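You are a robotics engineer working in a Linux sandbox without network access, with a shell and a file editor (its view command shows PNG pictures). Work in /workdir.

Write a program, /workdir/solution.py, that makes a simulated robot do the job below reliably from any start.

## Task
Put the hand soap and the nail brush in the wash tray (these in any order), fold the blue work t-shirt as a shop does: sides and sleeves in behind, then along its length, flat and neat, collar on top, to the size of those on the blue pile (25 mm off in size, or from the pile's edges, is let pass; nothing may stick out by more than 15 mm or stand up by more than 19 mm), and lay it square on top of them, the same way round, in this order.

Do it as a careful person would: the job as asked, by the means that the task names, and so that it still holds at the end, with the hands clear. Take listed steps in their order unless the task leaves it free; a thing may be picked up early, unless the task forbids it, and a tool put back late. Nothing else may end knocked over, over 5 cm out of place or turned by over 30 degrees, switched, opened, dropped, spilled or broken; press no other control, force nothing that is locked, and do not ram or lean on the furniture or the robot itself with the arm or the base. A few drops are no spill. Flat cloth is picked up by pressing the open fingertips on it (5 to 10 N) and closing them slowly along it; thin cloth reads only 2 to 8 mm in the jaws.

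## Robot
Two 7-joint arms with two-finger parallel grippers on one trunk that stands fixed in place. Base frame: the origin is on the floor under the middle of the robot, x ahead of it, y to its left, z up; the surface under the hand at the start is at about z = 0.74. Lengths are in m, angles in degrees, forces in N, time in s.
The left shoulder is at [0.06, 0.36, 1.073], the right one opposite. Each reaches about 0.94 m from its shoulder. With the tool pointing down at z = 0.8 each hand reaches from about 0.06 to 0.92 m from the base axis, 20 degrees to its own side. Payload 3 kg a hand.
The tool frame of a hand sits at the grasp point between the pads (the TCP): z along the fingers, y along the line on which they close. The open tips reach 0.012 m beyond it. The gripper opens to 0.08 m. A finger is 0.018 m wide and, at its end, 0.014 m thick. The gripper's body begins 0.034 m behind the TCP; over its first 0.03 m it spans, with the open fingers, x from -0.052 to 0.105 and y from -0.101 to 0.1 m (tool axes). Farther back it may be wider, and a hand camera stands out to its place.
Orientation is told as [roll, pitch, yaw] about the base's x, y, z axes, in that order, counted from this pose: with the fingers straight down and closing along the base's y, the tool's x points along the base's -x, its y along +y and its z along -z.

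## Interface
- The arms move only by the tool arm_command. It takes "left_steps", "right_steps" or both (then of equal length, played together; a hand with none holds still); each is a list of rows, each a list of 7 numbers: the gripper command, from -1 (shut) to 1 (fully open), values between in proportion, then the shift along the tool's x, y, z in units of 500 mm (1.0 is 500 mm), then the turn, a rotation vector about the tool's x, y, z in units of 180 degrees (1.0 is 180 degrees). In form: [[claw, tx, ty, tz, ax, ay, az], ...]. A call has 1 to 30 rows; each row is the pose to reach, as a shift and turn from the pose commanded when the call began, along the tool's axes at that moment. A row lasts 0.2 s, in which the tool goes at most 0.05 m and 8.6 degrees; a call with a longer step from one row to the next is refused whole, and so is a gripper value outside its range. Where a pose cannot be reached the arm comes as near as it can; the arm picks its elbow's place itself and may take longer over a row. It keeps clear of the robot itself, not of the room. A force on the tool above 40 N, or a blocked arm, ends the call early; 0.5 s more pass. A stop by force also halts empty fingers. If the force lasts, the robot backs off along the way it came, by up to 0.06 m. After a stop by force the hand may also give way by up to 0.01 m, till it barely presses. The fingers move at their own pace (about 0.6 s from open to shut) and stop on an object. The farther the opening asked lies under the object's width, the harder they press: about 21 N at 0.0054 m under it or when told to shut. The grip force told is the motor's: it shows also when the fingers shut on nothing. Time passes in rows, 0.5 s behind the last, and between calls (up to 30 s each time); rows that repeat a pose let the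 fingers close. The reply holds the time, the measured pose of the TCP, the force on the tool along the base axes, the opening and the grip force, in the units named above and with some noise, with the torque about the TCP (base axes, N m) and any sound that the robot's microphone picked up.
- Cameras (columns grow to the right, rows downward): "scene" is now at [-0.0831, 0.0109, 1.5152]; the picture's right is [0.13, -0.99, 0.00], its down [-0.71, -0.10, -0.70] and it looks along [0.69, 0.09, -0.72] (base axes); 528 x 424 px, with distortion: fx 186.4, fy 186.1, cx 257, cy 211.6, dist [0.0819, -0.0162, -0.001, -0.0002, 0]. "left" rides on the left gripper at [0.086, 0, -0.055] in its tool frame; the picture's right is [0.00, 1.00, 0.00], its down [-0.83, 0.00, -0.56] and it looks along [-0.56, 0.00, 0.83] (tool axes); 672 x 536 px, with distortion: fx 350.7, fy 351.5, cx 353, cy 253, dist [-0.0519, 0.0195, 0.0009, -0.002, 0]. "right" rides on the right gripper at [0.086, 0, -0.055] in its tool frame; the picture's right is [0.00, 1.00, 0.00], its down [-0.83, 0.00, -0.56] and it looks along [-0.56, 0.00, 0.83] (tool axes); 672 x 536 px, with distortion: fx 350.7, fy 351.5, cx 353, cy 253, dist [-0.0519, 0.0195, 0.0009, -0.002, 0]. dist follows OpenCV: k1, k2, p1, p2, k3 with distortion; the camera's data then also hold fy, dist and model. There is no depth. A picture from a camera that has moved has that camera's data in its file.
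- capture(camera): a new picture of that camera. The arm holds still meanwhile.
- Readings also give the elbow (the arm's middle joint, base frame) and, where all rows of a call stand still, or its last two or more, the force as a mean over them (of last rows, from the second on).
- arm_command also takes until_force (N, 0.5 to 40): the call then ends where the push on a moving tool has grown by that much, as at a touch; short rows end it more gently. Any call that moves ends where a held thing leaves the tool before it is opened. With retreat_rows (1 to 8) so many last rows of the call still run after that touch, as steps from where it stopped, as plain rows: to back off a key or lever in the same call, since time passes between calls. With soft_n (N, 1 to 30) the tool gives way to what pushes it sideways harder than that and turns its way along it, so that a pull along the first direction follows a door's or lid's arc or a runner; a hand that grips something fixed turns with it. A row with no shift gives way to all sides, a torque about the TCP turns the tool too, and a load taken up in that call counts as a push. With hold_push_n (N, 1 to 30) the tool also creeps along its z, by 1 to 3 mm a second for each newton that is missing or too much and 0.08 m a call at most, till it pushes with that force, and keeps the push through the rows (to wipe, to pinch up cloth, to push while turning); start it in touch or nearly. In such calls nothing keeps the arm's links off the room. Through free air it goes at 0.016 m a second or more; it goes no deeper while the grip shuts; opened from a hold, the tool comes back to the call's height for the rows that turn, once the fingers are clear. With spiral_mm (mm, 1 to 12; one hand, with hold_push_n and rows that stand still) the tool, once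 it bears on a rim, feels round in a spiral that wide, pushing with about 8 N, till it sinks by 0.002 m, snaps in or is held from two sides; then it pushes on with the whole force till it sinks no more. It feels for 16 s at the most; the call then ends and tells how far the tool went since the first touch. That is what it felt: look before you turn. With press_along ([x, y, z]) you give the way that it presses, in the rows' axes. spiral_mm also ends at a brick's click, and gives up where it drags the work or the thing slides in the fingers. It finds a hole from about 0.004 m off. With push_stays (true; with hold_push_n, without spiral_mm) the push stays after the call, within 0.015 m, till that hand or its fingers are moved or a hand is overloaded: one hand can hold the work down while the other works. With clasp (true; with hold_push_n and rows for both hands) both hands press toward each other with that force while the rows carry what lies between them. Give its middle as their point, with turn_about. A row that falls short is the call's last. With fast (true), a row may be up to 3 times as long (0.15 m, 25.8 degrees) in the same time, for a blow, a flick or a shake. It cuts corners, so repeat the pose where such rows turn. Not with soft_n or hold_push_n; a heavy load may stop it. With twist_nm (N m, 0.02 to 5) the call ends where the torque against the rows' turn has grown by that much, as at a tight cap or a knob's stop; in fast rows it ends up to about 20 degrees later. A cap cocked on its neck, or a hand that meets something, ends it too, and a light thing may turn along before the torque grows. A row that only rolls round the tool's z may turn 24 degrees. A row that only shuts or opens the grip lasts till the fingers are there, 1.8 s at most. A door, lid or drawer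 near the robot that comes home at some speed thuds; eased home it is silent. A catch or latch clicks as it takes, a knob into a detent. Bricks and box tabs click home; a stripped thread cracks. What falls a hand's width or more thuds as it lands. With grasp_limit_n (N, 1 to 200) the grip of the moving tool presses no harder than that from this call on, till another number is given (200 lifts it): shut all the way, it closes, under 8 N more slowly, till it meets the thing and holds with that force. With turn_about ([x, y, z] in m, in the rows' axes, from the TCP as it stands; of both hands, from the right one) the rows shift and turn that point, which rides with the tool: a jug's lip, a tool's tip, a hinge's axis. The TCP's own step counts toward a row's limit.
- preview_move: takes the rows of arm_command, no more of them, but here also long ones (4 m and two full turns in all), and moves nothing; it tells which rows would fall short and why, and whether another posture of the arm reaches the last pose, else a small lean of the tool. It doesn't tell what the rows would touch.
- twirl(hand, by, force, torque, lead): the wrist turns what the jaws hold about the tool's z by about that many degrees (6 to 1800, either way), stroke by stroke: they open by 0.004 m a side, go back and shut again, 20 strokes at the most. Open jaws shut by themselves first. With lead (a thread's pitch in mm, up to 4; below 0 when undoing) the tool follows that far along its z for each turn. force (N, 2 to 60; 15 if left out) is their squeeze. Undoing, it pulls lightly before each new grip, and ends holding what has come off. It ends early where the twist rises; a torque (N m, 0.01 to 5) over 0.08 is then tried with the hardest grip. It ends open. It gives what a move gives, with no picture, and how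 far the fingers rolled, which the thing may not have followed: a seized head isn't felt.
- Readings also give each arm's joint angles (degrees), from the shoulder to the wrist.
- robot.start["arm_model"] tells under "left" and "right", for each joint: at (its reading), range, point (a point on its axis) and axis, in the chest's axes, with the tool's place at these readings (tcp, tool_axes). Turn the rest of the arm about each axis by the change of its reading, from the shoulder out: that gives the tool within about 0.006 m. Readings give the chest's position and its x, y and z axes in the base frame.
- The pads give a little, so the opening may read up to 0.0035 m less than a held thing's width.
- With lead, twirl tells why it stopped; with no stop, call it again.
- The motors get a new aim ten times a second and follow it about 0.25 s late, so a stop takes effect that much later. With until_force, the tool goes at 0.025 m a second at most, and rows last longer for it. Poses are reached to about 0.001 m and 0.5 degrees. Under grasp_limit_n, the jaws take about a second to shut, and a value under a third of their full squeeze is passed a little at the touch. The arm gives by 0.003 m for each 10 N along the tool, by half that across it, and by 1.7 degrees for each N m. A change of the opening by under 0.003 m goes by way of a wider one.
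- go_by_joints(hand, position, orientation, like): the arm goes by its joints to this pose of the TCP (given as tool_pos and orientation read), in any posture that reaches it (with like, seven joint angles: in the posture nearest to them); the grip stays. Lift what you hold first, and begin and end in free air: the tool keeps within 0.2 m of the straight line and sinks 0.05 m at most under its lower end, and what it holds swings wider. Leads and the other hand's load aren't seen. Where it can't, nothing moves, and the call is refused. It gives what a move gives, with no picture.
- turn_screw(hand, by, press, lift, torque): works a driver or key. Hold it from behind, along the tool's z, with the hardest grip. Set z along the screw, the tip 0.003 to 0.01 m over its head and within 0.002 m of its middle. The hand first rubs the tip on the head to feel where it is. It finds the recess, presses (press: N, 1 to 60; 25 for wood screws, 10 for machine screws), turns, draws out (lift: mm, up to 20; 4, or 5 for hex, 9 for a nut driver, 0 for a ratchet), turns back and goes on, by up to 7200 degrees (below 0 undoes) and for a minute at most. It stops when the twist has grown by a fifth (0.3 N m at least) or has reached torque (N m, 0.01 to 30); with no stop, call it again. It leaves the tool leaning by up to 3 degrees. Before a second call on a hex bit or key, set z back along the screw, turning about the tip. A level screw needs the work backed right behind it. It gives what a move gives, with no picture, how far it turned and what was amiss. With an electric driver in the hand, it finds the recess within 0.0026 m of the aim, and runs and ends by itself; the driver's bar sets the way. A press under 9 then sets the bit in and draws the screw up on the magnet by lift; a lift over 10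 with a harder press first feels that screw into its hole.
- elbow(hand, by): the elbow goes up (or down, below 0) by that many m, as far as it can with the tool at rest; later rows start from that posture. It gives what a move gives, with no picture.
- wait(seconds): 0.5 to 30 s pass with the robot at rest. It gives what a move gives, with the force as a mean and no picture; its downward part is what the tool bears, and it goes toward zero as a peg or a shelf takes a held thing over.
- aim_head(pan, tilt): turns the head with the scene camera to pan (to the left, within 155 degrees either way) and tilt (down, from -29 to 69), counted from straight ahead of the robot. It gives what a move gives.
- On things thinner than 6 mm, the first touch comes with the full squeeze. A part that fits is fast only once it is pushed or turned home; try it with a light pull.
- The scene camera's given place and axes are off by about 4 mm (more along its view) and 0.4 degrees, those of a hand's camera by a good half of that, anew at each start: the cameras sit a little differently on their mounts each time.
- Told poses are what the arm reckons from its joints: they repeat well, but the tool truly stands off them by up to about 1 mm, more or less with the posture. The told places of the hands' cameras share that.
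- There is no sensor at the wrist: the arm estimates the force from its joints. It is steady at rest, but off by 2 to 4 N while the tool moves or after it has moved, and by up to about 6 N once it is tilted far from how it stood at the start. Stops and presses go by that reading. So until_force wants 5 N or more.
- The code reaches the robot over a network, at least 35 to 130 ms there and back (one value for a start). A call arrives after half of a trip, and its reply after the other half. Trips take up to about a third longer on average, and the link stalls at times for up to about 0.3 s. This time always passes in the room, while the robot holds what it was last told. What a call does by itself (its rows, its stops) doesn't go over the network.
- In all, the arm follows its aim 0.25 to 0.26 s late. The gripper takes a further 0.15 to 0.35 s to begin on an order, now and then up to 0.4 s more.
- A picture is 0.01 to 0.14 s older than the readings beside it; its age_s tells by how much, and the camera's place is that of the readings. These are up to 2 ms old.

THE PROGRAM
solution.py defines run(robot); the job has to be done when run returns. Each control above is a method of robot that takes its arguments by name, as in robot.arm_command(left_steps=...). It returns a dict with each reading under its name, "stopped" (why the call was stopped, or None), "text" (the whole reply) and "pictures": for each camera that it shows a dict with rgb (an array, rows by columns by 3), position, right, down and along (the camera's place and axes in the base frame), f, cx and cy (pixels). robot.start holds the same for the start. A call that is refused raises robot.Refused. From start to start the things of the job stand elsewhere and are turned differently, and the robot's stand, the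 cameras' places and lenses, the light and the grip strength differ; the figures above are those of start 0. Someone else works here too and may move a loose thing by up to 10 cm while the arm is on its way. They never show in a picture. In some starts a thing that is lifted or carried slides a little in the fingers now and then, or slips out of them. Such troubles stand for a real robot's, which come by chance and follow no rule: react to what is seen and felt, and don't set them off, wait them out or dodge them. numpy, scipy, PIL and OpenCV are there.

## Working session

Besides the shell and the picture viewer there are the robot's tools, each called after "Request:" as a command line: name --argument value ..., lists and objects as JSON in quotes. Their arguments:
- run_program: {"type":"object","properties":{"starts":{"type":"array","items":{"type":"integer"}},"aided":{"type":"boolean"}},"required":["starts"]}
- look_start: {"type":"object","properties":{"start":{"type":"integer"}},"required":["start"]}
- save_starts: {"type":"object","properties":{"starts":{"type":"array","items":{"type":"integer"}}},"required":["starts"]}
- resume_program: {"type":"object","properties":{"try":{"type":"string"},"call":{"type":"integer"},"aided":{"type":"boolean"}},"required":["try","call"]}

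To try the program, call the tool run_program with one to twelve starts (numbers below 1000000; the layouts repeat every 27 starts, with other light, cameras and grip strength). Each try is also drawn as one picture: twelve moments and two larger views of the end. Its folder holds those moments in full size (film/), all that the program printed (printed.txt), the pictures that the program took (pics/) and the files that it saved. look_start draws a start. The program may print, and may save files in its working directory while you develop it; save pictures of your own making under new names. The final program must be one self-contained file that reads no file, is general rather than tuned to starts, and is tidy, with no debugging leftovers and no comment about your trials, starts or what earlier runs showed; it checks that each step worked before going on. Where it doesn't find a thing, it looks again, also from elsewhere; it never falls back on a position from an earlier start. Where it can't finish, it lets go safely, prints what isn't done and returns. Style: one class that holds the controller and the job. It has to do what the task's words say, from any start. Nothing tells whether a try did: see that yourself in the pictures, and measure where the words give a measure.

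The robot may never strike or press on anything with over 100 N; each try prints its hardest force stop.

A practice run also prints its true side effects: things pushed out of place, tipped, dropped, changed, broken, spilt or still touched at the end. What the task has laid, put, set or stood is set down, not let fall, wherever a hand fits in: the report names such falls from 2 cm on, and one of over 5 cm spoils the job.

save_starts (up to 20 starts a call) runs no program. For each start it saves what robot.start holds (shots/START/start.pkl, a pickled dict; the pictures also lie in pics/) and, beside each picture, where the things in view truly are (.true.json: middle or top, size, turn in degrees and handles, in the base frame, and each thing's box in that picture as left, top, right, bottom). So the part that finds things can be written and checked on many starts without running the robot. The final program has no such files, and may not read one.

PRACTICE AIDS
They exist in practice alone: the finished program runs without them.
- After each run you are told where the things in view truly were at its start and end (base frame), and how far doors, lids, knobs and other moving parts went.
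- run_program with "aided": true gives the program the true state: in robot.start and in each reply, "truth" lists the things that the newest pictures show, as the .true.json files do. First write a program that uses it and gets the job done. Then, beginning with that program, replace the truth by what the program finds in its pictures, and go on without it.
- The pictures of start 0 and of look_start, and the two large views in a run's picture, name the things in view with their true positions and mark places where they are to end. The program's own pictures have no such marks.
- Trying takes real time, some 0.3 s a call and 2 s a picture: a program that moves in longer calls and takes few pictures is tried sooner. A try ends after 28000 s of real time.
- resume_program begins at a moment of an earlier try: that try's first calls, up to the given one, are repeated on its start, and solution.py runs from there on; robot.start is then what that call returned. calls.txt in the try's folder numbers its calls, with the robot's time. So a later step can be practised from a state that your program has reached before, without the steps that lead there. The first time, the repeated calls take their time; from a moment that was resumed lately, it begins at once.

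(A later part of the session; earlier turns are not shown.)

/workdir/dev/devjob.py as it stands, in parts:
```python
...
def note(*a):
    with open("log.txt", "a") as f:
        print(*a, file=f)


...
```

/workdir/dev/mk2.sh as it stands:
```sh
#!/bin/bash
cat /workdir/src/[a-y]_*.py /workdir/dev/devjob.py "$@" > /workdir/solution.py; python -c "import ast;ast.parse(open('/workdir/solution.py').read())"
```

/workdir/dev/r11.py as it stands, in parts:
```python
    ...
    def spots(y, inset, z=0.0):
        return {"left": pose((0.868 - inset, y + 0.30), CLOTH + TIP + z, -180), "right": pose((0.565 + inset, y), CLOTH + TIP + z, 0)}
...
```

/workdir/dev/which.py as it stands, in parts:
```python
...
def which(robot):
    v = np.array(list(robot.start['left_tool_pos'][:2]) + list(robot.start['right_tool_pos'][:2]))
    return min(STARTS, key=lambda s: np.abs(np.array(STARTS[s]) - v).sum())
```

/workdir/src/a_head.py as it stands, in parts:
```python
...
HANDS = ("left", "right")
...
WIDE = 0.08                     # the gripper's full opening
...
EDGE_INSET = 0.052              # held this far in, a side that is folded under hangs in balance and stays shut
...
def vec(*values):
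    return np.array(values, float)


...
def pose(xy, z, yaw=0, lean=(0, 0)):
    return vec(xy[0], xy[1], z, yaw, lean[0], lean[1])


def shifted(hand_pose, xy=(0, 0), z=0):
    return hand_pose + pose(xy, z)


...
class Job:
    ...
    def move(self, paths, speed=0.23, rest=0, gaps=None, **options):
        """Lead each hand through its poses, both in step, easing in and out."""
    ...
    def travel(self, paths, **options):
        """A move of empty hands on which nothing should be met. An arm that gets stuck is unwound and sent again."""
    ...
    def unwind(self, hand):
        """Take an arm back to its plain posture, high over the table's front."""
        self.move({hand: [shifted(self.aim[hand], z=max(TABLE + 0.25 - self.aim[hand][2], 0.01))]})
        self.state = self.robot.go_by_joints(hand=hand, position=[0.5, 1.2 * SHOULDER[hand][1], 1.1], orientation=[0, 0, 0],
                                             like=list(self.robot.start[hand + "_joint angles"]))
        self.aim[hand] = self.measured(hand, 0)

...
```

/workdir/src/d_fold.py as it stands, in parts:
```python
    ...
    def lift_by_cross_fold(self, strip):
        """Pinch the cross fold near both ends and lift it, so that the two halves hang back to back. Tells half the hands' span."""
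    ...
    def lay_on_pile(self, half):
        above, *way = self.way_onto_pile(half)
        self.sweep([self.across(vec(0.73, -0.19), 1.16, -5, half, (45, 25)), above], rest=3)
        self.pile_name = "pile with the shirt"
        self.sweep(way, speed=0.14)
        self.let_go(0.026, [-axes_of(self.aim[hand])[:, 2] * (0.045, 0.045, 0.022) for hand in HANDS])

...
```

```bash
cd /workdir; cat > dev/r14.py <<'EOF'

class X(Dev):
    splay = 0
    def holding(self): note("        Q", self.state["left_joint angles"], self.state["right_joint angles"])
    def pinch(self, spots, gap=WIDE):
        self.travel({h: [shifted(s, z=0.045)] for h, s in spots.items()}); self.gap = dict.fromkeys(HANDS, 0); self.holding()
    def across(self, middle, z, heading, half, pitches):
        return Job.across(middle, z, heading, half, pitches, self.splay * min(1, max(0, (z - 0.87) / 0.2)) if heading < -10 else self.splay)

def run(robot):
    j = X(robot); n = which(robot); out = []
    j.table_front = 0.534; j.pile = vec(0.641, -0.36, 30.5, 0.35, 0.28)
    for k in range(4):
        half, j.splay = ((0.08, 0), (0.08, 15), (0.064, 0), (0.064, 12))[(n + k) % 4]
        note("VARIANT", half, j.splay)
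        try:
            j.gap = dict.fromkeys(HANDS, WIDE)
            j.travel({"left": [pose((0.5, 0.52), 1.08)], "right": [pose((0.44, -0.36), 1.25)]})
            j.lay_on_pile(j.lift_by_cross_fold(vec(0.69, -0.115 - 0.008 * (n % 3), -90, 0.69, 2 * (half + EDGE_INSET))))
            j.travel({"left": [pose((0.5, 0.1), 1.0, -45)], "right": [pose((0.45, j.pile[1] - 0.1), 1.05, 60)]})
            out.append(f"{half},{j.splay}:ok")
        except Exception as e:
            note(traceback.format_exc()); out.append(f"{half},{j.splay}:FAIL")
            j.gap = dict.fromkeys(HANDS, WIDE)
            j.move({"left": [shifted(j.aim["left"], (0, 0.15), 0.05)], "right": [shifted(j.aim["right"], (-0.05, -0.15))]})
            for h in HANDS: j.unwind(h)
    print(*out)
EOF
dev/mk2.sh dev/which.py dev/r14.py
```

```text
(no output)
```

Request:
run_program --starts '[0,1,2]' --aided true

```text
start 0: the program ran to its end; ended at 140 s after 47 calls; force stops 0; side effects: none; picture: runs/033_start0/film.png
truly, at the start (base frame, m): hand soap middle [0.604, -0.107, 0.752], turned -89.0 degrees; wash tray top [0.695, 0.33, 0.744], turned -90.0 degrees; nail brush middle [0.621, -0.206, 0.753], turned -115.0 degrees; blue work t-shirt middle [0.768, -0.025, 0.764], its own corners (two of the hem, then the upper outer ends) [[0.737, 0.151, 0.75], [0.764, 0.064, 0.741], [0.823, 0.102, 0.741], [0.798, 0.022, 0.784]], the middle of its top edge [0.762, 0.011, 0.776], 22% lying open; wash tray middle [0.695, 0.33, 0.751], turned -90.0 degrees; folded blue t-shirt middle [0.803, -0.542, 0.769], turned -97.0 degrees; folded blue t-shirt middle [0.807, -0.555, 0.749], turned -99.0 degrees
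truly, at the end (base frame, m): hand soap middle [0.604, -0.107, 0.752], turned -89.0 degrees; wash tray top [0.695, 0.33, 0.744], turned -90.0 degrees; nail brush middle [0.621, -0.206, 0.753], turned -115.0 degrees; blue work t-shirt middle [0.768, -0.025, 0.764], its own corners (two of the hem, then the upper outer ends) [[0.737, 0.151, 0.75], [0.764, 0.064, 0.741], [0.823, 0.102, 0.741], [0.798, 0.022, 0.784]], the middle of its top edge [0.762, 0.011, 0.776], 22% lying open; wash tray middle [0.695, 0.33, 0.751], turned -90.0 degrees
0.08,0:ok 0.08,15:FAIL 0.064,0:ok 0.064,12:FAIL

start 1: the program ran to its end; ended at 148 s after 48 calls; force stops 0; side effects: none; picture: runs/033_start1/film.png
truly, at the start (base frame, m): hand soap middle [0.606, -0.103, 0.752], turned -61.0 degrees; wash tray top [0.695, 0.33, 0.744], turned -90.0 degrees; nail brush middle [0.589, -0.272, 0.753], turned -77.0 degrees; blue work t-shirt middle [0.768, -0.025, 0.764], its own corners (two of the hem, then the upper outer ends) [[0.737, 0.151, 0.75], [0.764, 0.064, 0.741], [0.823, 0.102, 0.741], [0.798, 0.022, 0.784]], the middle of its top edge [0.762, 0.011, 0.776], 22% lying open; wash tray middle [0.695, 0.33, 0.751], turned -90.0 degrees; folded blue t-shirt middle [0.821, -0.409, 0.769], turned -90.0 degrees; folded blue t-shirt middle [0.827, -0.418, 0.749], turned -93.0 degrees
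truly, at the end (base frame, m): hand soap middle [0.606, -0.103, 0.752], turned -61.0 degrees; wash tray top [0.695, 0.33, 0.744], turned -90.0 degrees; nail brush middle [0.589, -0.272, 0.753], turned -77.0 degrees; blue work t-shirt middle [0.768, -0.025, 0.764], its own corners (two of the hem, then the upper outer ends) [[0.737, 0.151, 0.75], [0.764, 0.064, 0.741], [0.823, 0.102, 0.741], [0.798, 0.022, 0.784]], the middle of its top edge [0.762, 0.011, 0.776], 22% lying open; wash tray middle [0.695, 0.33, 0.751], turned -90.0 degrees
0.08,15:ok 0.064,0:FAIL 0.064,12:ok 0.08,0:FAIL

start 2: the program ran to its end; ended at 139 s after 47 calls; force stops 0; side effects: none; picture: runs/033_start2/film.png
truly, at the start (base frame, m): hand soap middle [0.591, -0.099, 0.752], turned -73.0 degrees; wash tray top [0.695, 0.33, 0.744], turned -90.0 degrees; nail brush middle [0.585, -0.294, 0.753], turned -99.0 degrees; blue work t-shirt middle [0.768, -0.025, 0.764], its own corners (two of the hem, then the upper outer ends) [[0.737, 0.15, 0.75], [0.764, 0.064, 0.741], [0.823, 0.102, 0.741], [0.798, 0.021, 0.784]], the middle of its top edge [0.762, 0.011, 0.776], 22% lying open; wash tray middle [0.695, 0.33, 0.751], turned -90.0 degrees
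truly, at the end (base frame, m): hand soap middle [0.591, -0.099, 0.752], turned -73.0 degrees; wash tray top [0.695, 0.33, 0.744], turned -90.0 degrees; nail brush middle [0.585, -0.294, 0.753], turned -99.0 degrees; blue work t-shirt middle [0.768, -0.025, 0.764], its own corners (two of the hem, then the upper outer ends) [[0.737, 0.15, 0.75], [0.764, 0.064, 0.741], [0.823, 0.102, 0.741], [0.798, 0.021, 0.784]], the middle of its top edge [0.762, 0.011, 0.776], 22% lying open; wash tray middle [0.695, 0.33, 0.751], turned -90.0 degrees
0.064,0:ok 0.064,12:FAIL 0.08,0:ok 0.08,15:FAIL
```

```bash
cd /workdir; wc -l src/*.py; cat src/a_head.py
```

```text
  372 src/a_head.py
  186 src/b_tray.py
  154 src/c_spread.py
  127 src/d_fold.py
    4 src/z_run.py
  843 total
"""Put the soap and the nail brush in the wash tray, fold the work t-shirt and lay it on the pile.

A hand's pose is the vector [x, y, z, yaw, lean toward +x, lean toward +y] (m, degrees).
A thing on the table is the vector [x, y, heading of its long side, length, width].
"""
import cv2
import numpy as np
from scipy import ndimage
from scipy.spatial.transform import Rotation

HANDS = ("left", "right")
SHOULDER = {"left": np.array([0.06, 0.36, 1.073]), "right": np.array([0.06, -0.36, 1.073])}
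FINGERS_DOWN = np.diag([-1.0, 1.0, -1.0])
WIDE = 0.08                     # the gripper's full opening
TIP = 0.012                     # the fingertips reach this far beyond the TCP
FINGER = 0.018                  # a finger's width
ONE_PLY = 0.0012                # jaws that read less hold nothing
TABLE = 0.74
CLOTH = TABLE + 0.004           # top of a shirt that lies flat
PRESSED = TABLE + 0.0022        # fingertips aimed at this height press on it with 5 to 7 N

# The top view: a grid on a level plane, rows along x and columns along y.
CELL = 0.002
GRID = np.stack(np.meshgrid(np.arange(0.3, 1.3, CELL), np.arange(-0.95, 0.95, CELL), indexing="ij"), -1)

# Colour, rough length and width, and the heights between which the outline is seen.
THINGS = {
    "hand soap": ("green", 0.075, 0.046, 0.744, 0.762),
    "nail brush": ("wood", 0.084, 0.032, 0.758, 0.765),
    "wash tray": ("yellow", 0.16, 0.14, 0.755, 0.762),
    "pile": ("blue", 0.35, 0.278, 0.762, 0.775),
    "pile with the shirt": ("blue", 0.36, 0.29, 0.762, 0.8),
}
PILE_TOP = 0.779
PILE_AHEAD, PILE_BEHIND = 0.177, 0.166          # from the middle of its outline to the collar's peaks and to the fold
LEFT_REACH, PILE_TURN = (0.765, -0.21), 27      # the pile is brought to where the left hand gets over its collar
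DRAG_PRESS, PILE_GIVE = 13.5, 1 / 2300          # the press that draws the pile along, and how far it sinks for each newton
TURN_RADIUS = 0.17              # of the pile's friction on the table

# The shirt's cut, and how it is folded.
HALF_HEM = 0.223
HALF_COLLAR = 0.073             # from the middle line to a peak of the collar
PEAK_FROM_PRINT = (0.168, 0.02)                 # up the shirt and toward its middle, from the end of the name on the chest
PRINT_FROM_CORNER = (0.47, 0.162)               # the same, from the corner of the hem to that end
TAUT, STRETCH = 1.8, 1 / 230    # the pull that keeps a held line straight, and how far it gives for each newton
FOLDED_WIDTH = 0.27
FOLDED_LENGTH = 0.362           # of cloth from the collar's peaks to the cross fold
RIDGE = WIDE / 2                # a pinch gathers a ridge this high
CROSS_LEAN = {"left": 12, "right": 24}          # the wrists lean apart on the cross fold
HEM_INSET, SHOULDER_INSET = 0.016, 0.024
EDGE_INSET = 0.052              # held this far in, a side that is folded under hangs in balance and stays shut
SLEEVE_ON_HEAP = (0.0, -0.043)
SLEEVE_HEIGHT = 0.054
SLEEVE_YAW = 37
HEM_ON_HEAP = (0.165, -0.015)


def vec(*values):
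    return np.array(values, float)


def unit(heading):
    return vec(np.cos(np.radians(heading)), np.sin(np.radians(heading)))


def heading_of(direction):
    return np.degrees(np.arctan2(direction[1], direction[0]))


def nearest_turn(angle, to, period=360):
    return to + (angle - to + period / 2) % period - period / 2


def pose(xy, z, yaw=0, lean=(0, 0)):
    return vec(xy[0], xy[1], z, yaw, lean[0], lean[1])


def shifted(hand_pose, xy=(0, 0), z=0):
    return hand_pose + pose(xy, z)


def tilt(lean):
    return Rotation.from_rotvec(np.radians([lean[1], -lean[0], 0]))


def axes_of(hand_pose):
    turn = tilt(hand_pose[4:]) * Rotation.from_euler("z", hand_pose[3], degrees=True)
    return turn.as_matrix() @ FINGERS_DOWN


def angles_of(turn, near_yaw):
    """The yaw and the two leans that make up a turn."""
    along = turn.apply([0, 0, -1])
    lean = unit(heading_of(along)) * np.degrees(np.arccos(np.clip(-along[2], -1, 1)))
    return vec(nearest_turn(heading_of((tilt(lean).inv() * turn).apply([1, 0, 0])), near_yaw), *lean)


def turn_between(axes, other):
    return Rotation.from_matrix(axes.T @ other).as_rotvec()


def spare_reach(hand, hand_pose):
    """How much farther the arm could stretch at this pose."""
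    along = axes_of(hand_pose)[:, 2]
    arm = SHOULDER[hand] - (hand_pose[:3] - 0.207 * along)
    rise = arm @ along
    return 0.7194 - np.hypot(rise, np.sqrt(arm @ arm - rise * rise) - 0.088)


def reaching(hand, xy, z, yaw, level_tips=False, lean=(0, 0)):
    """The pose with the least added lean that reaches a point; with level_tips both fingertips stay at one height."""
    outward = heading_of(np.array(xy) - SHOULDER[hand][:2])
    way = unit(nearest_turn(yaw, outward, 180) if level_tips else outward)
    options = [pose(xy, z, yaw, lean + way * more) for more in range(0, 110, 2)]
    return max(options, key=lambda option: min(spare_reach(hand, option), 0.01))


def tips_at(hand, xy, z, yaw, lean=0):
    """The pose that puts both fingertips at a height, leaning along the yaw by at least so much."""
    place = reaching(hand, xy, z + TIP, yaw, level_tips=True, lean=lean * unit(yaw))
    slant = np.radians(np.hypot(*place[4:]))
    return shifted(place, z=TIP * (np.cos(slant) - 1) + FINGER / 2 * np.sin(slant))


def project(picture, points):
    """The pixels at which a picture shows these points."""
    rays = points - picture["position"]
    depth = np.maximum(rays @ np.array(picture["along"]), 1e-3)
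    x, y = rays @ np.array(picture["right"]) / depth, rays @ np.array(picture["down"]) / depth
    k1, k2, p1, p2, k3 = picture["dist"]
    r2 = np.minimum(x * x + y * y, 4)
    gain = 1 + r2 * (k1 + r2 * (k2 + r2 * k3))
    column = picture["f"] * (x * gain + 2 * p1 * x * y + p2 * (r2 + 2 * x * x)) + picture["cx"]
    row = picture["fy"] * (y * gain + 2 * p2 * x * y + p1 * (r2 + 2 * y * y)) + picture["cy"]
    return column.astype(np.float32), row.astype(np.float32)


def top_view(picture, layer, z):
    """A layer of the picture, cast on the level plane at height z."""
    column, row = project(picture, np.dstack([GRID, np.full(GRID.shape[:2], z)]))
    return cv2.remap(layer.astype(np.float32), column, row, cv2.INTER_LINEAR)


def disc(radius):
    side = 2 * int(round(radius / CELL)) + 1
    return cv2.getStructuringElement(cv2.MORPH_ELLIPSE, (side, side))


def grown(mask, radius):
    change = cv2.dilate if radius > 0 else cv2.erode
    return change(mask.astype(np.uint8), disc(abs(radius))) > 0


def patches(mask, least_area):
    """The connected parts of a top view's mask, the largest first."""
    labels, _ = ndimage.label(mask)
    areas = np.bincount(labels.ravel())[1:] * CELL ** 2
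    return [labels == index + 1 for index in np.argsort(-areas) if areas[index] >= least_area]


def box_around(points):
    centre, size, angle = cv2.minAreaRect((points * 1000).astype(np.float32))
    heading = nearest_turn(angle if size[0] >= size[1] else angle + 90, 0, 180)
    return vec(centre[0] / 1000, centre[1] / 1000, heading, max(size) / 1000 + CELL / 2, min(size) / 1000 + CELL / 2)


def box_along_edges(points, heading):
    """The box around points that is turned as their straight sides and near edge are."""
    local, slopes = in_frame(points, vec(0, 0, heading)), []
    for axis, side in ((1, 1), (1, -1), (0, -1)):
        stations, reach = profile(local, axis, side)
        inner = slice(len(stations) // 8, -len(stations) // 5)
        slopes.append(fit_line(stations[inner], reach[inner])[0] * (1 if axis else -1))
    frame = vec(0, 0, heading + np.degrees(np.mean(slopes)))
    low, high = np.percentile(in_frame(points, frame), (0.1, 99.9), axis=0)
    return vec(*from_frame(frame, *(low + high) / 2), frame[2], *(high - low + CELL))


def in_frame(points, frame):
    """Points as [along, to the left of] a frame [x, y, heading]."""
    return (points - frame[:2]) @ np.stack([unit(frame[2]), unit(frame[2] + 90)], 1)


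def from_frame(frame, along, left):
    return frame[:2] + along * unit(frame[2]) + left * unit(frame[2] + 90)


def covered_by(box, margin=0.0):
    return (np.abs(in_frame(GRID, box)) <= box[3:5] / 2 + margin).all(-1)


def profile(points, axis, side):
    """The outline of points on one side (+1 or -1) of an axis: stations across it, and the reach at each."""
    across = np.round(points[:, 1 - axis] / (2 * CELL)).astype(int)
    stations = np.unique(across)
    return stations * 2 * CELL, side * np.array(ndimage.maximum(side * points[:, axis], across - stations[0] + 1, stations - stations[0] + 1))


def fit_line(stations, values):
    """Slope and offset of the line that most of the values follow."""
    first, second = np.triu_indices(len(stations), max(1, len(stations) // 4))
    slope = np.median((values[second] - values[first]) / (stations[second] - stations[first]))
    return slope, np.median(values - slope * stations)


class Job:
    def __init__(self, robot):
        self.robot = robot
        self.state = robot.start
        self.aim = {hand: self.measured(hand, 0) for hand in HANDS}
        self.gap = {hand: WIDE for hand in HANDS}
        self.table_colour = {}
        self.pile_name = "pile"
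        self.shirt_place = np.zeros(GRID.shape[:2], bool)

    # ---- moving ----

    def measured(self, hand, near_yaw):
        turn = Rotation.from_euler("xyz", self.state[hand + "_orientation"], degrees=True)
        return vec(*self.state[hand + "_tool_pos"], *angles_of(turn, near_yaw))

    def opening(self, hand):
        return self.state[hand + "_opening"]

    def play(self, rows, **options):
        """Play a list of (pose, opening) for each hand. Tells whether it ran to its end."""
        count = len(next(iter(rows.values())))
        for first in range(0, count, 30):
            steps = {}
            for hand in rows:
                origin, axes = self.aim[hand][:3], axes_of(self.aim[hand])
                part = rows[hand][first:first + 30]
                steps[hand + "_steps"] = [
                    vec(2 * gap / WIDE - 1, *((goal[:3] - origin) @ axes / 0.5), *(turn_between(axes, axes_of(goal)) / np.pi)).tolist()
                    for goal, gap in part]
            self.state = self.robot.arm_command(**steps, **options)
            for hand in rows:
                goal, self.gap[hand] = rows[hand][first:first + 30][-1]
                actual = self.measured(hand, self.aim[hand][3] if self.state["stopped"] else goal[3])
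                strayed = np.linalg.norm(actual[:3] - goal[:3]) > 0.015 or np.abs(actual[3:] - goal[3:]).max() > 4
                self.aim[hand] = actual if strayed or self.state["stopped"] or "out of reach" in self.state["text"] else goal
            if self.state["stopped"]:
                return False
        return True

    def move(self, paths, speed=0.23, rest=0, gaps=None, **options):
        """Lead each hand through its poses, both in step, easing in and out."""
        count = max(map(len, paths.values()))
        keys = {hand: np.array([self.aim[hand], *path, *path[-1:] * (count - len(path))]) for hand, path in paths.items()}
        legs = np.full(count, 1e-3)
        for key in keys.values():
            change = np.diff(key, axis=0)
            turn = np.hypot(change[:, 3], np.linalg.norm(change[:, 4:], axis=1)) + np.abs(change[:, 3]) * key[1:, 4:].any(1) * 0.3
            legs = np.max([legs, np.linalg.norm(change[:, :3], axis=1) / speed, turn / 38], 0)
        times = np.append(0, np.cumsum(legs))
        ramp = min(0.6, times[-1])
        middles = 0.2 * (np.arange(np.ceil((times[-1] + ramp) / 0.2)) + 0.5)
        pace = np.minimum(1, np.minimum(middles, middles[::-1]) / ramp)
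        moments = np.append(np.cumsum(pace) / pace.sum(), np.ones(rest)) * times[-1]
        return self.play({hand: [(vec(*(np.interp(moment, times, values) for values in key.T)), (gaps or self.gap).get(hand, self.gap[hand]))
                                 for moment in moments] for hand, key in keys.items()}, **options)

    def travel(self, paths, **options):
        """A move of empty hands on which nothing should be met. An arm that gets stuck is unwound and sent again."""
        for _ in range(2):
            self.move(paths, **options)
            stuck = [hand for hand, path in paths.items() if np.linalg.norm(self.aim[hand][:3] - path[-1][:3]) > 0.03]
            if not stuck:
                return
            if min(self.gap.values()) == 0:
                break
            for hand in stuck:
                self.unwind(hand)
            paths = {hand: [pose(path[0], max(path[0][2], TABLE + 0.2), path[0][3], path[0][4:]), *path] if hand in stuck else path[-1:]
                     for hand, path in paths.items()}
        raise RuntimeError(f"a hand does not get where it should ({self.state['stopped'] or 'out of reach'})")

    def unwind(self, hand):
        """Take an arm back to its plain posture, high over the table's front."""
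        self.move({hand: [shifted(self.aim[hand], z=max(TABLE + 0.25 - self.aim[hand][2], 0.01))]})
        self.state = self.robot.go_by_joints(hand=hand, position=[0.5, 1.2 * SHOULDER[hand][1], 1.1], orientation=[0, 0, 0],
                                             like=list(self.robot.start[hand + "_joint angles"]))
        self.aim[hand] = self.measured(hand, 0)

    def grip(self, gaps, rows=3, **options):
        return self.play({hand: [(self.aim[hand], gap)] * rows for hand, gap in gaps.items()}, **options)

    def pinch(self, spots, gap=WIDE):
        """Press the open fingertips on flat cloth and shut them along it."""
        self.travel({hand: [shifted(spot, z=0.05), shifted(spot, z=0.016)] for hand, spot in spots.items()}, gaps=dict.fromkeys(spots, gap))
        self.move({hand: [spot] for hand, spot in spots.items()}, speed=0.06)
        self.grip(dict.fromkeys(spots, 0), rows=1)

    # ---- seeing ----

    def look(self, hand):
        """A picture from a hand's camera, with a mask for each colour of the job."""
        picture = dict(self.robot.capture(camera=hand)["pictures"][hand])
        return self.sort_colours(hand, picture)

    def sort_colours(self, hand, picture):
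        colour = np.log(cv2.GaussianBlur(picture["rgb"].astype(np.float32), (0, 0), 1) + 4)
        clear = np.zeros(colour.shape[:2], bool)
        clear[2:342, 2:-2] = True          # the fingers fill the rows below
        if hand not in self.table_colour:
            samples = colour[clear]
            self.table_colour[hand] = np.median(samples[samples[:, 0] > np.percentile(samples[:, 0], 70)], 0)
        red, green, blue = np.moveaxis(colour - self.table_colour[hand], -1, 0)
        lit = clear & (green > -2)
        picture["masks"] = {
            "clear": clear,
            "blue": clear & (blue - red > 0.36) & (blue - green > 0.15),
            "green": lit & (green - red > 0.2) & (green - blue > 0.05),
            "wood": lit & (green - red < -0.1) & (blue - red < -0.24) & (green - blue < 0.48),
            "yellow": lit & (green - blue > 0.55),
            "table": clear & (green > -0.45) & (np.abs(blue - red) < 0.15),
        }
        return picture

    @staticmethod
    def seen(picture, colour, *heights):
        """Where a colour lies in the top view; with several heights, the ground plan of a thing that spans them."""
        return np.all([top_view(picture, picture["masks"][colour], z) > 0.5 for z in heights], 0)

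    def spot(self, picture, name):
        """Where a picture shows the whole of a thing, or None."""
        colour, length, width, low, high = THINGS[name]
        mask = ndimage.binary_fill_holes(grown(grown(self.seen(picture, colour, low, high), 0.002), -0.002))
        mask = grown(grown(mask & ~self.shirt_place, -width / 8), width / 8)
        hidden = grown(~self.seen(picture, "clear", low, high), 0.002)
        for patch in patches(mask, 0.55 * length * width):
            box = box_around(GRID[patch])
            filled = patch.sum() * CELL ** 2 / (box[3] * box[4])
            if filled > 0.8 and np.abs(box[3:] / (length, width) - 1).max() < 0.25 and not (patch & hidden).any():
                return box_along_edges(GRID[patch], box[2]) if colour == "blue" else box
        return None

    def way_up(self, hand, y):
        """The way to a place from which a hand's camera overlooks the table."""
        return [shifted(self.aim[hand], z=0.08 * (self.aim[hand][2] < TABLE + 0.1)), pose((0.55, y), 1.25)]

    def survey(self, views):
        """Raise the hands over these places across the table and take a picture with each."""
        self.travel({hand: self.way_up(hand, y) for hand, y in views.items()}, gaps=dict.fromkeys(views, WIDE))
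        return [self.look(hand) for hand in views]

    def find(self, name, pictures=()):
        """Find a thing in the pictures at hand, else look for it from other places."""
        for views in (None, {"left": 0.25, "right": -0.4}, {"left": 0.55, "right": -0.1}, {"left": 0.0, "right": -0.6}):
            for picture in self.survey(views) if views else pictures:
                box = self.spot(picture, name)
                if box is not None:
                    return box
        raise RuntimeError(f"the {name} is not to be seen")

    def shirt_in(self, picture, *heights):
        """The shirt's outline in the top view: the largest blue patch on the table beside the pile."""
        mask = ndimage.binary_fill_holes(self.seen(picture, "blue", *heights))
        mask &= ~covered_by(self.pile, 0.02) & (GRID[..., 1] < self.table_end)
        found = patches(grown(grown(mask, -0.004), 0.004), 0.02)
        return found[0] if found else None

    def take_stock(self):
        pictures = self.survey({"left": 0.25, "right": -0.4})
        table = patches(grown(grown(self.seen(pictures[0], "table", TABLE), -0.01), 0.01), 0.05)
        if not table:
            raise RuntimeError("the table is not to be seen")
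        self.table_front = np.percentile(profile(GRID[table[0]], 0, -1)[1], 30) - 0.002
        self.table_end = np.percentile(profile(GRID[table[0]], 1, 1)[1], 70)
        self.tray = self.tray_home = self.find("wash tray", pictures)
        self.pile = self.pile_home = self.find("pile", pictures[::-1])
        return pictures
```

```bash
cd /workdir; cat src/d_fold.py; cat src/z_run.py
```

```text
    # ---- folding ----

    def fold_sides(self, hem, shoulder):
        """Lift the shirt by the far fold line, lay the near side down backward, then the middle over both sides."""
        heading, yaws = heading_of(hem - shoulder), (-90, 90)
        spots = {"left": tips_at("left", hem - HEM_INSET * unit(heading), PRESSED - 0.001, heading - 180),
                 "right": tips_at("right", shoulder + SHOULDER_INSET * unit(heading), PRESSED - 0.001, heading)}
        self.travel({hand: [shifted(spot, z=0.12)] for hand, spot in spots.items()})
        self.pinch(spots)
        span = np.linalg.norm(hem - shoulder) + 0.014

        def at(ahead, height, skew=0.0, middle=0.25, slack=0.0):
            return [((self.table_front + ahead + side * skew, middle + side * (span - slack) / 2), TABLE + height) for side in (1, -1)]

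        self.lead([at(0.21, 0.2, middle=0.19, slack=0.012), at(0.24, 0.51, 0.012)], yaws, rest=2)
        span += np.clip((TAUT - self.tension()) * STRETCH, -0.03, 0.008)
        self.lead([at(0.145, 0.4, 0.012)], yaws)
        span += np.clip((TAUT - self.tension()) * STRETCH, -0.008, 0.006)
        self.lead([at(0.005, 0.287, 0.012), at(-0.025, 0.263, 0.012)], yaws, speed=0.15)
        self.lead([at(0.03, 0.243), at(0.19, 0.072), at(0.265, 0.022, slack=0.004)], yaws, speed=0.15)
        self.let_go(0.04, [(0.02, 0, 0.025)] * 2)

    def measure_strip(self):
        """The shirt with its sides in: [x, y between the collar's peaks, heading toward them, length, width]."""
        mask = self.find_shirt(0.2, CLOTH + 0.004)[0]
        self.shirt_place, points = grown(mask, 0.01), GRID[mask]
        ys, far = profile(points, 0, 1)
        near = profile(points, 0, -1)[1]
        body = (ys > ys[0] + 0.07) & (ys < ys[-1] - 0.05)
        slope, offset = fit_line(ys[body], (far + near)[body] / 2)
        axis = vec(offset, 0, heading_of((-slope, -1)))
        local = in_frame(points, axis)
        collar, hem = local[np.abs(local[:, 1]) < 0.1, 0].max(), local[np.abs(local[:, 1]) < 0.1, 0].min()
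        fold = local[np.abs(local[:, 0] - collar + FOLDED_LENGTH) < 0.02, 1]
        return vec(*from_frame(axis, collar, (fold.max() + fold.min()) / 2), axis[2], collar - hem, np.ptp(fold))

    @staticmethod
    def across(middle, z, heading, half, pitches, splay=0):
        """Both hands' poses on a fold that lies across a heading. They pitch about it, and swing its ends ahead no more than their reach asks."""
        poses = {}
        for hand, side, pitch in zip(HANDS, (1, -1), pitches):
            pinched = Rotation.from_euler("zx", (-90 * side, -CROSS_LEAN[hand] * side), degrees=True)
            turns = [Rotation.from_euler("yxz", (-pitch, splay * side, heading - swing * side), degrees=True) * pinched for swing in range(0, 30, 2)]
            options = [vec(*middle + side * half * unit(heading + 90), z, *angles_of(turn, heading - 90 * side)) for turn in turns]
            poses[hand] = max(options, key=lambda option: min(spare_reach(hand, option), 0.008))
        return poses

    def lift_by_cross_fold(self, strip):
        """Pinch the cross fold near both ends and lift it, so that the two halves hang back to back. Tells half the hands' span."""
        fold, half = from_frame(strip, -FOLDED_LENGTH, 0), strip[4] / 2 - EDGE_INSET
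        left = unit(strip[2] + 90)
        spots = {"left": tips_at("left", fold + half * left, PRESSED, strip[2] - 90, CROSS_LEAN["left"]),
                 "right": tips_at("right", fold - half * left, PRESSED - 0.001, strip[2] + 90, CROSS_LEAN["right"])}
        self.travel({"left": [pose((0.7, fold[1] + 0.2), 1.05, -90), shifted(spots["left"], (0, 0.05), 0.15)],
                     "right": [pose((0.55, -0.25), 1.0), shifted(spots["right"], (0, -0.25), 0.12)]})
        self.travel({hand: [shifted(spot, z=0.07)] for hand, spot in spots.items()})
        self.pinch(spots)
        self.shirt_place[:] = False
        self.sweep([self.across(fold + (0, -0.04), 0.87, -87, half, (15, -15)), self.across(fold + (0, -0.15), 1.03, -75, half, (15, -10)),
                    self.across(vec(0.68, -0.08), 1.15, -45, half, (20, 5))])
        return half

    def way_onto_pile(self, half):
        """The poses that lay the hanging shirt on the pile, the collar first, and draw it smooth toward the near edge."""
        return [self.across(from_frame(self.pile, ahead - PILE_BEHIND, 0), PILE_TOP + height, self.pile[2], half, pitches)
                for ahead, height, pitches in ((0.345, 0.37, (72, 40)), (0.335, 0.33, (72, 40)), (0.18, 0.195, (55, 40)),
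                                               (0.065, 0.075, (42, 42)), (0.015, 0.03, (40, 45)))]

    def lay_on_pile(self, half):
        above, *way = self.way_onto_pile(half)
        self.sweep([self.across(vec(0.73, -0.19), 1.16, -5, half, (45, 25)), above], rest=3)
        self.pile_name = "pile with the shirt"
        self.sweep(way, speed=0.14)
        self.let_go(0.026, [-axes_of(self.aim[hand])[:, 2] * (0.045, 0.045, 0.022) for hand in HANDS])

    def misfit(self, picture):
        """How far the edges of the shirt on the pile are from the pile's (left, right, fold, collar), and how far any bit sticks out."""
        mask = ndimage.binary_fill_holes(self.seen(picture, "blue", PILE_TOP + 0.01)) & covered_by(self.pile, 0.15)
        local = in_frame(GRID[patches(grown(grown(mask, -0.002), 0.002), 0.02)[0]], self.pile)
        offsets, bulges = [], []
        for axis, side, edge in ((1, 1, FOLDED_WIDTH / 2), (1, -1, FOLDED_WIDTH / 2), (0, -1, PILE_BEHIND), (0, 1, PILE_AHEAD - 0.015)):
            stations, reach = profile(local, axis, side)
            usual = np.median(side * reach[np.abs(stations - stations.mean()) < 0.4 * np.ptp(stations)])
            offsets.append(usual - edge)
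            bulges.append((side * reach).max() - usual)
        return vec(*offsets), vec(*bulges)

    # ---- the job ----

    def put_down(self):
        """Lower whatever is still held onto the table, and let go."""
        held = [hand for hand in HANDS if self.gap[hand] == 0 and self.opening(hand) > ONE_PLY]
        if held:
            ends = {hand: pose((0.7, np.clip(self.aim[hand][1], *sorted((0.1, SHOULDER[hand][1] + 0.05)))), TABLE + 0.03, self.aim[hand][3]) for hand in held}
            self.move({hand: [pose(end, max(self.aim[hand][2], TABLE + 0.1), end[3]), shifted(end, z=0.03)] for hand, end in ends.items()})
            self.move({hand: [shifted(end, z=-0.015)] for hand, end in ends.items()}, until_force=6)
        self.grip(dict.fromkeys(HANDS, WIDE), rows=1)

    def stand_clear(self):
        self.travel({hand: self.way_up(hand, SHOULDER[hand][1]) for hand in HANDS}, gaps=dict.fromkeys(HANDS, WIDE))

    def attempt(self, step, undone):
        """Run a step; where it fails, let go safely and tell what is not done."""
        try:
            step()
            return True
        except (RuntimeError, self.robot.Refused) as trouble:
            print(f"Not done: {undone} ({trouble}).")
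            self.put_down()
            return False

    def fold_and_stack(self):
        self.slide_tray(min(self.table_end - 0.04, 0.68))
        self.fold_sides(*self.spread_shirt())
        strip = self.measure_strip()
        self.fetch_pile()
        self.lay_on_pile(self.lift_by_cross_fold(strip))
        self.travel({"left": [pose((0.5, 0.1), 1.0, -45)], "right": [pose((0.45, self.pile[1] - 0.1), 1.05, 60)]})
        self.misfit(self.look_over(self.pile))

    def work(self):
        if self.attempt(lambda: self.fill_tray(self.take_stock()), "the tray is not filled and the shirt is not folded"):
            self.attempt(self.fold_and_stack, "the shirt does not lie neatly folded on the pile")
            self.attempt(self.return_pile, "the pile is not back in its place")
            self.attempt(lambda: self.slide_tray(self.tray_home[1]), "the tray is not back in its place")
        self.attempt(self.stand_clear, "the hands are not clear")


def run(robot):
    Job(robot).work()
```

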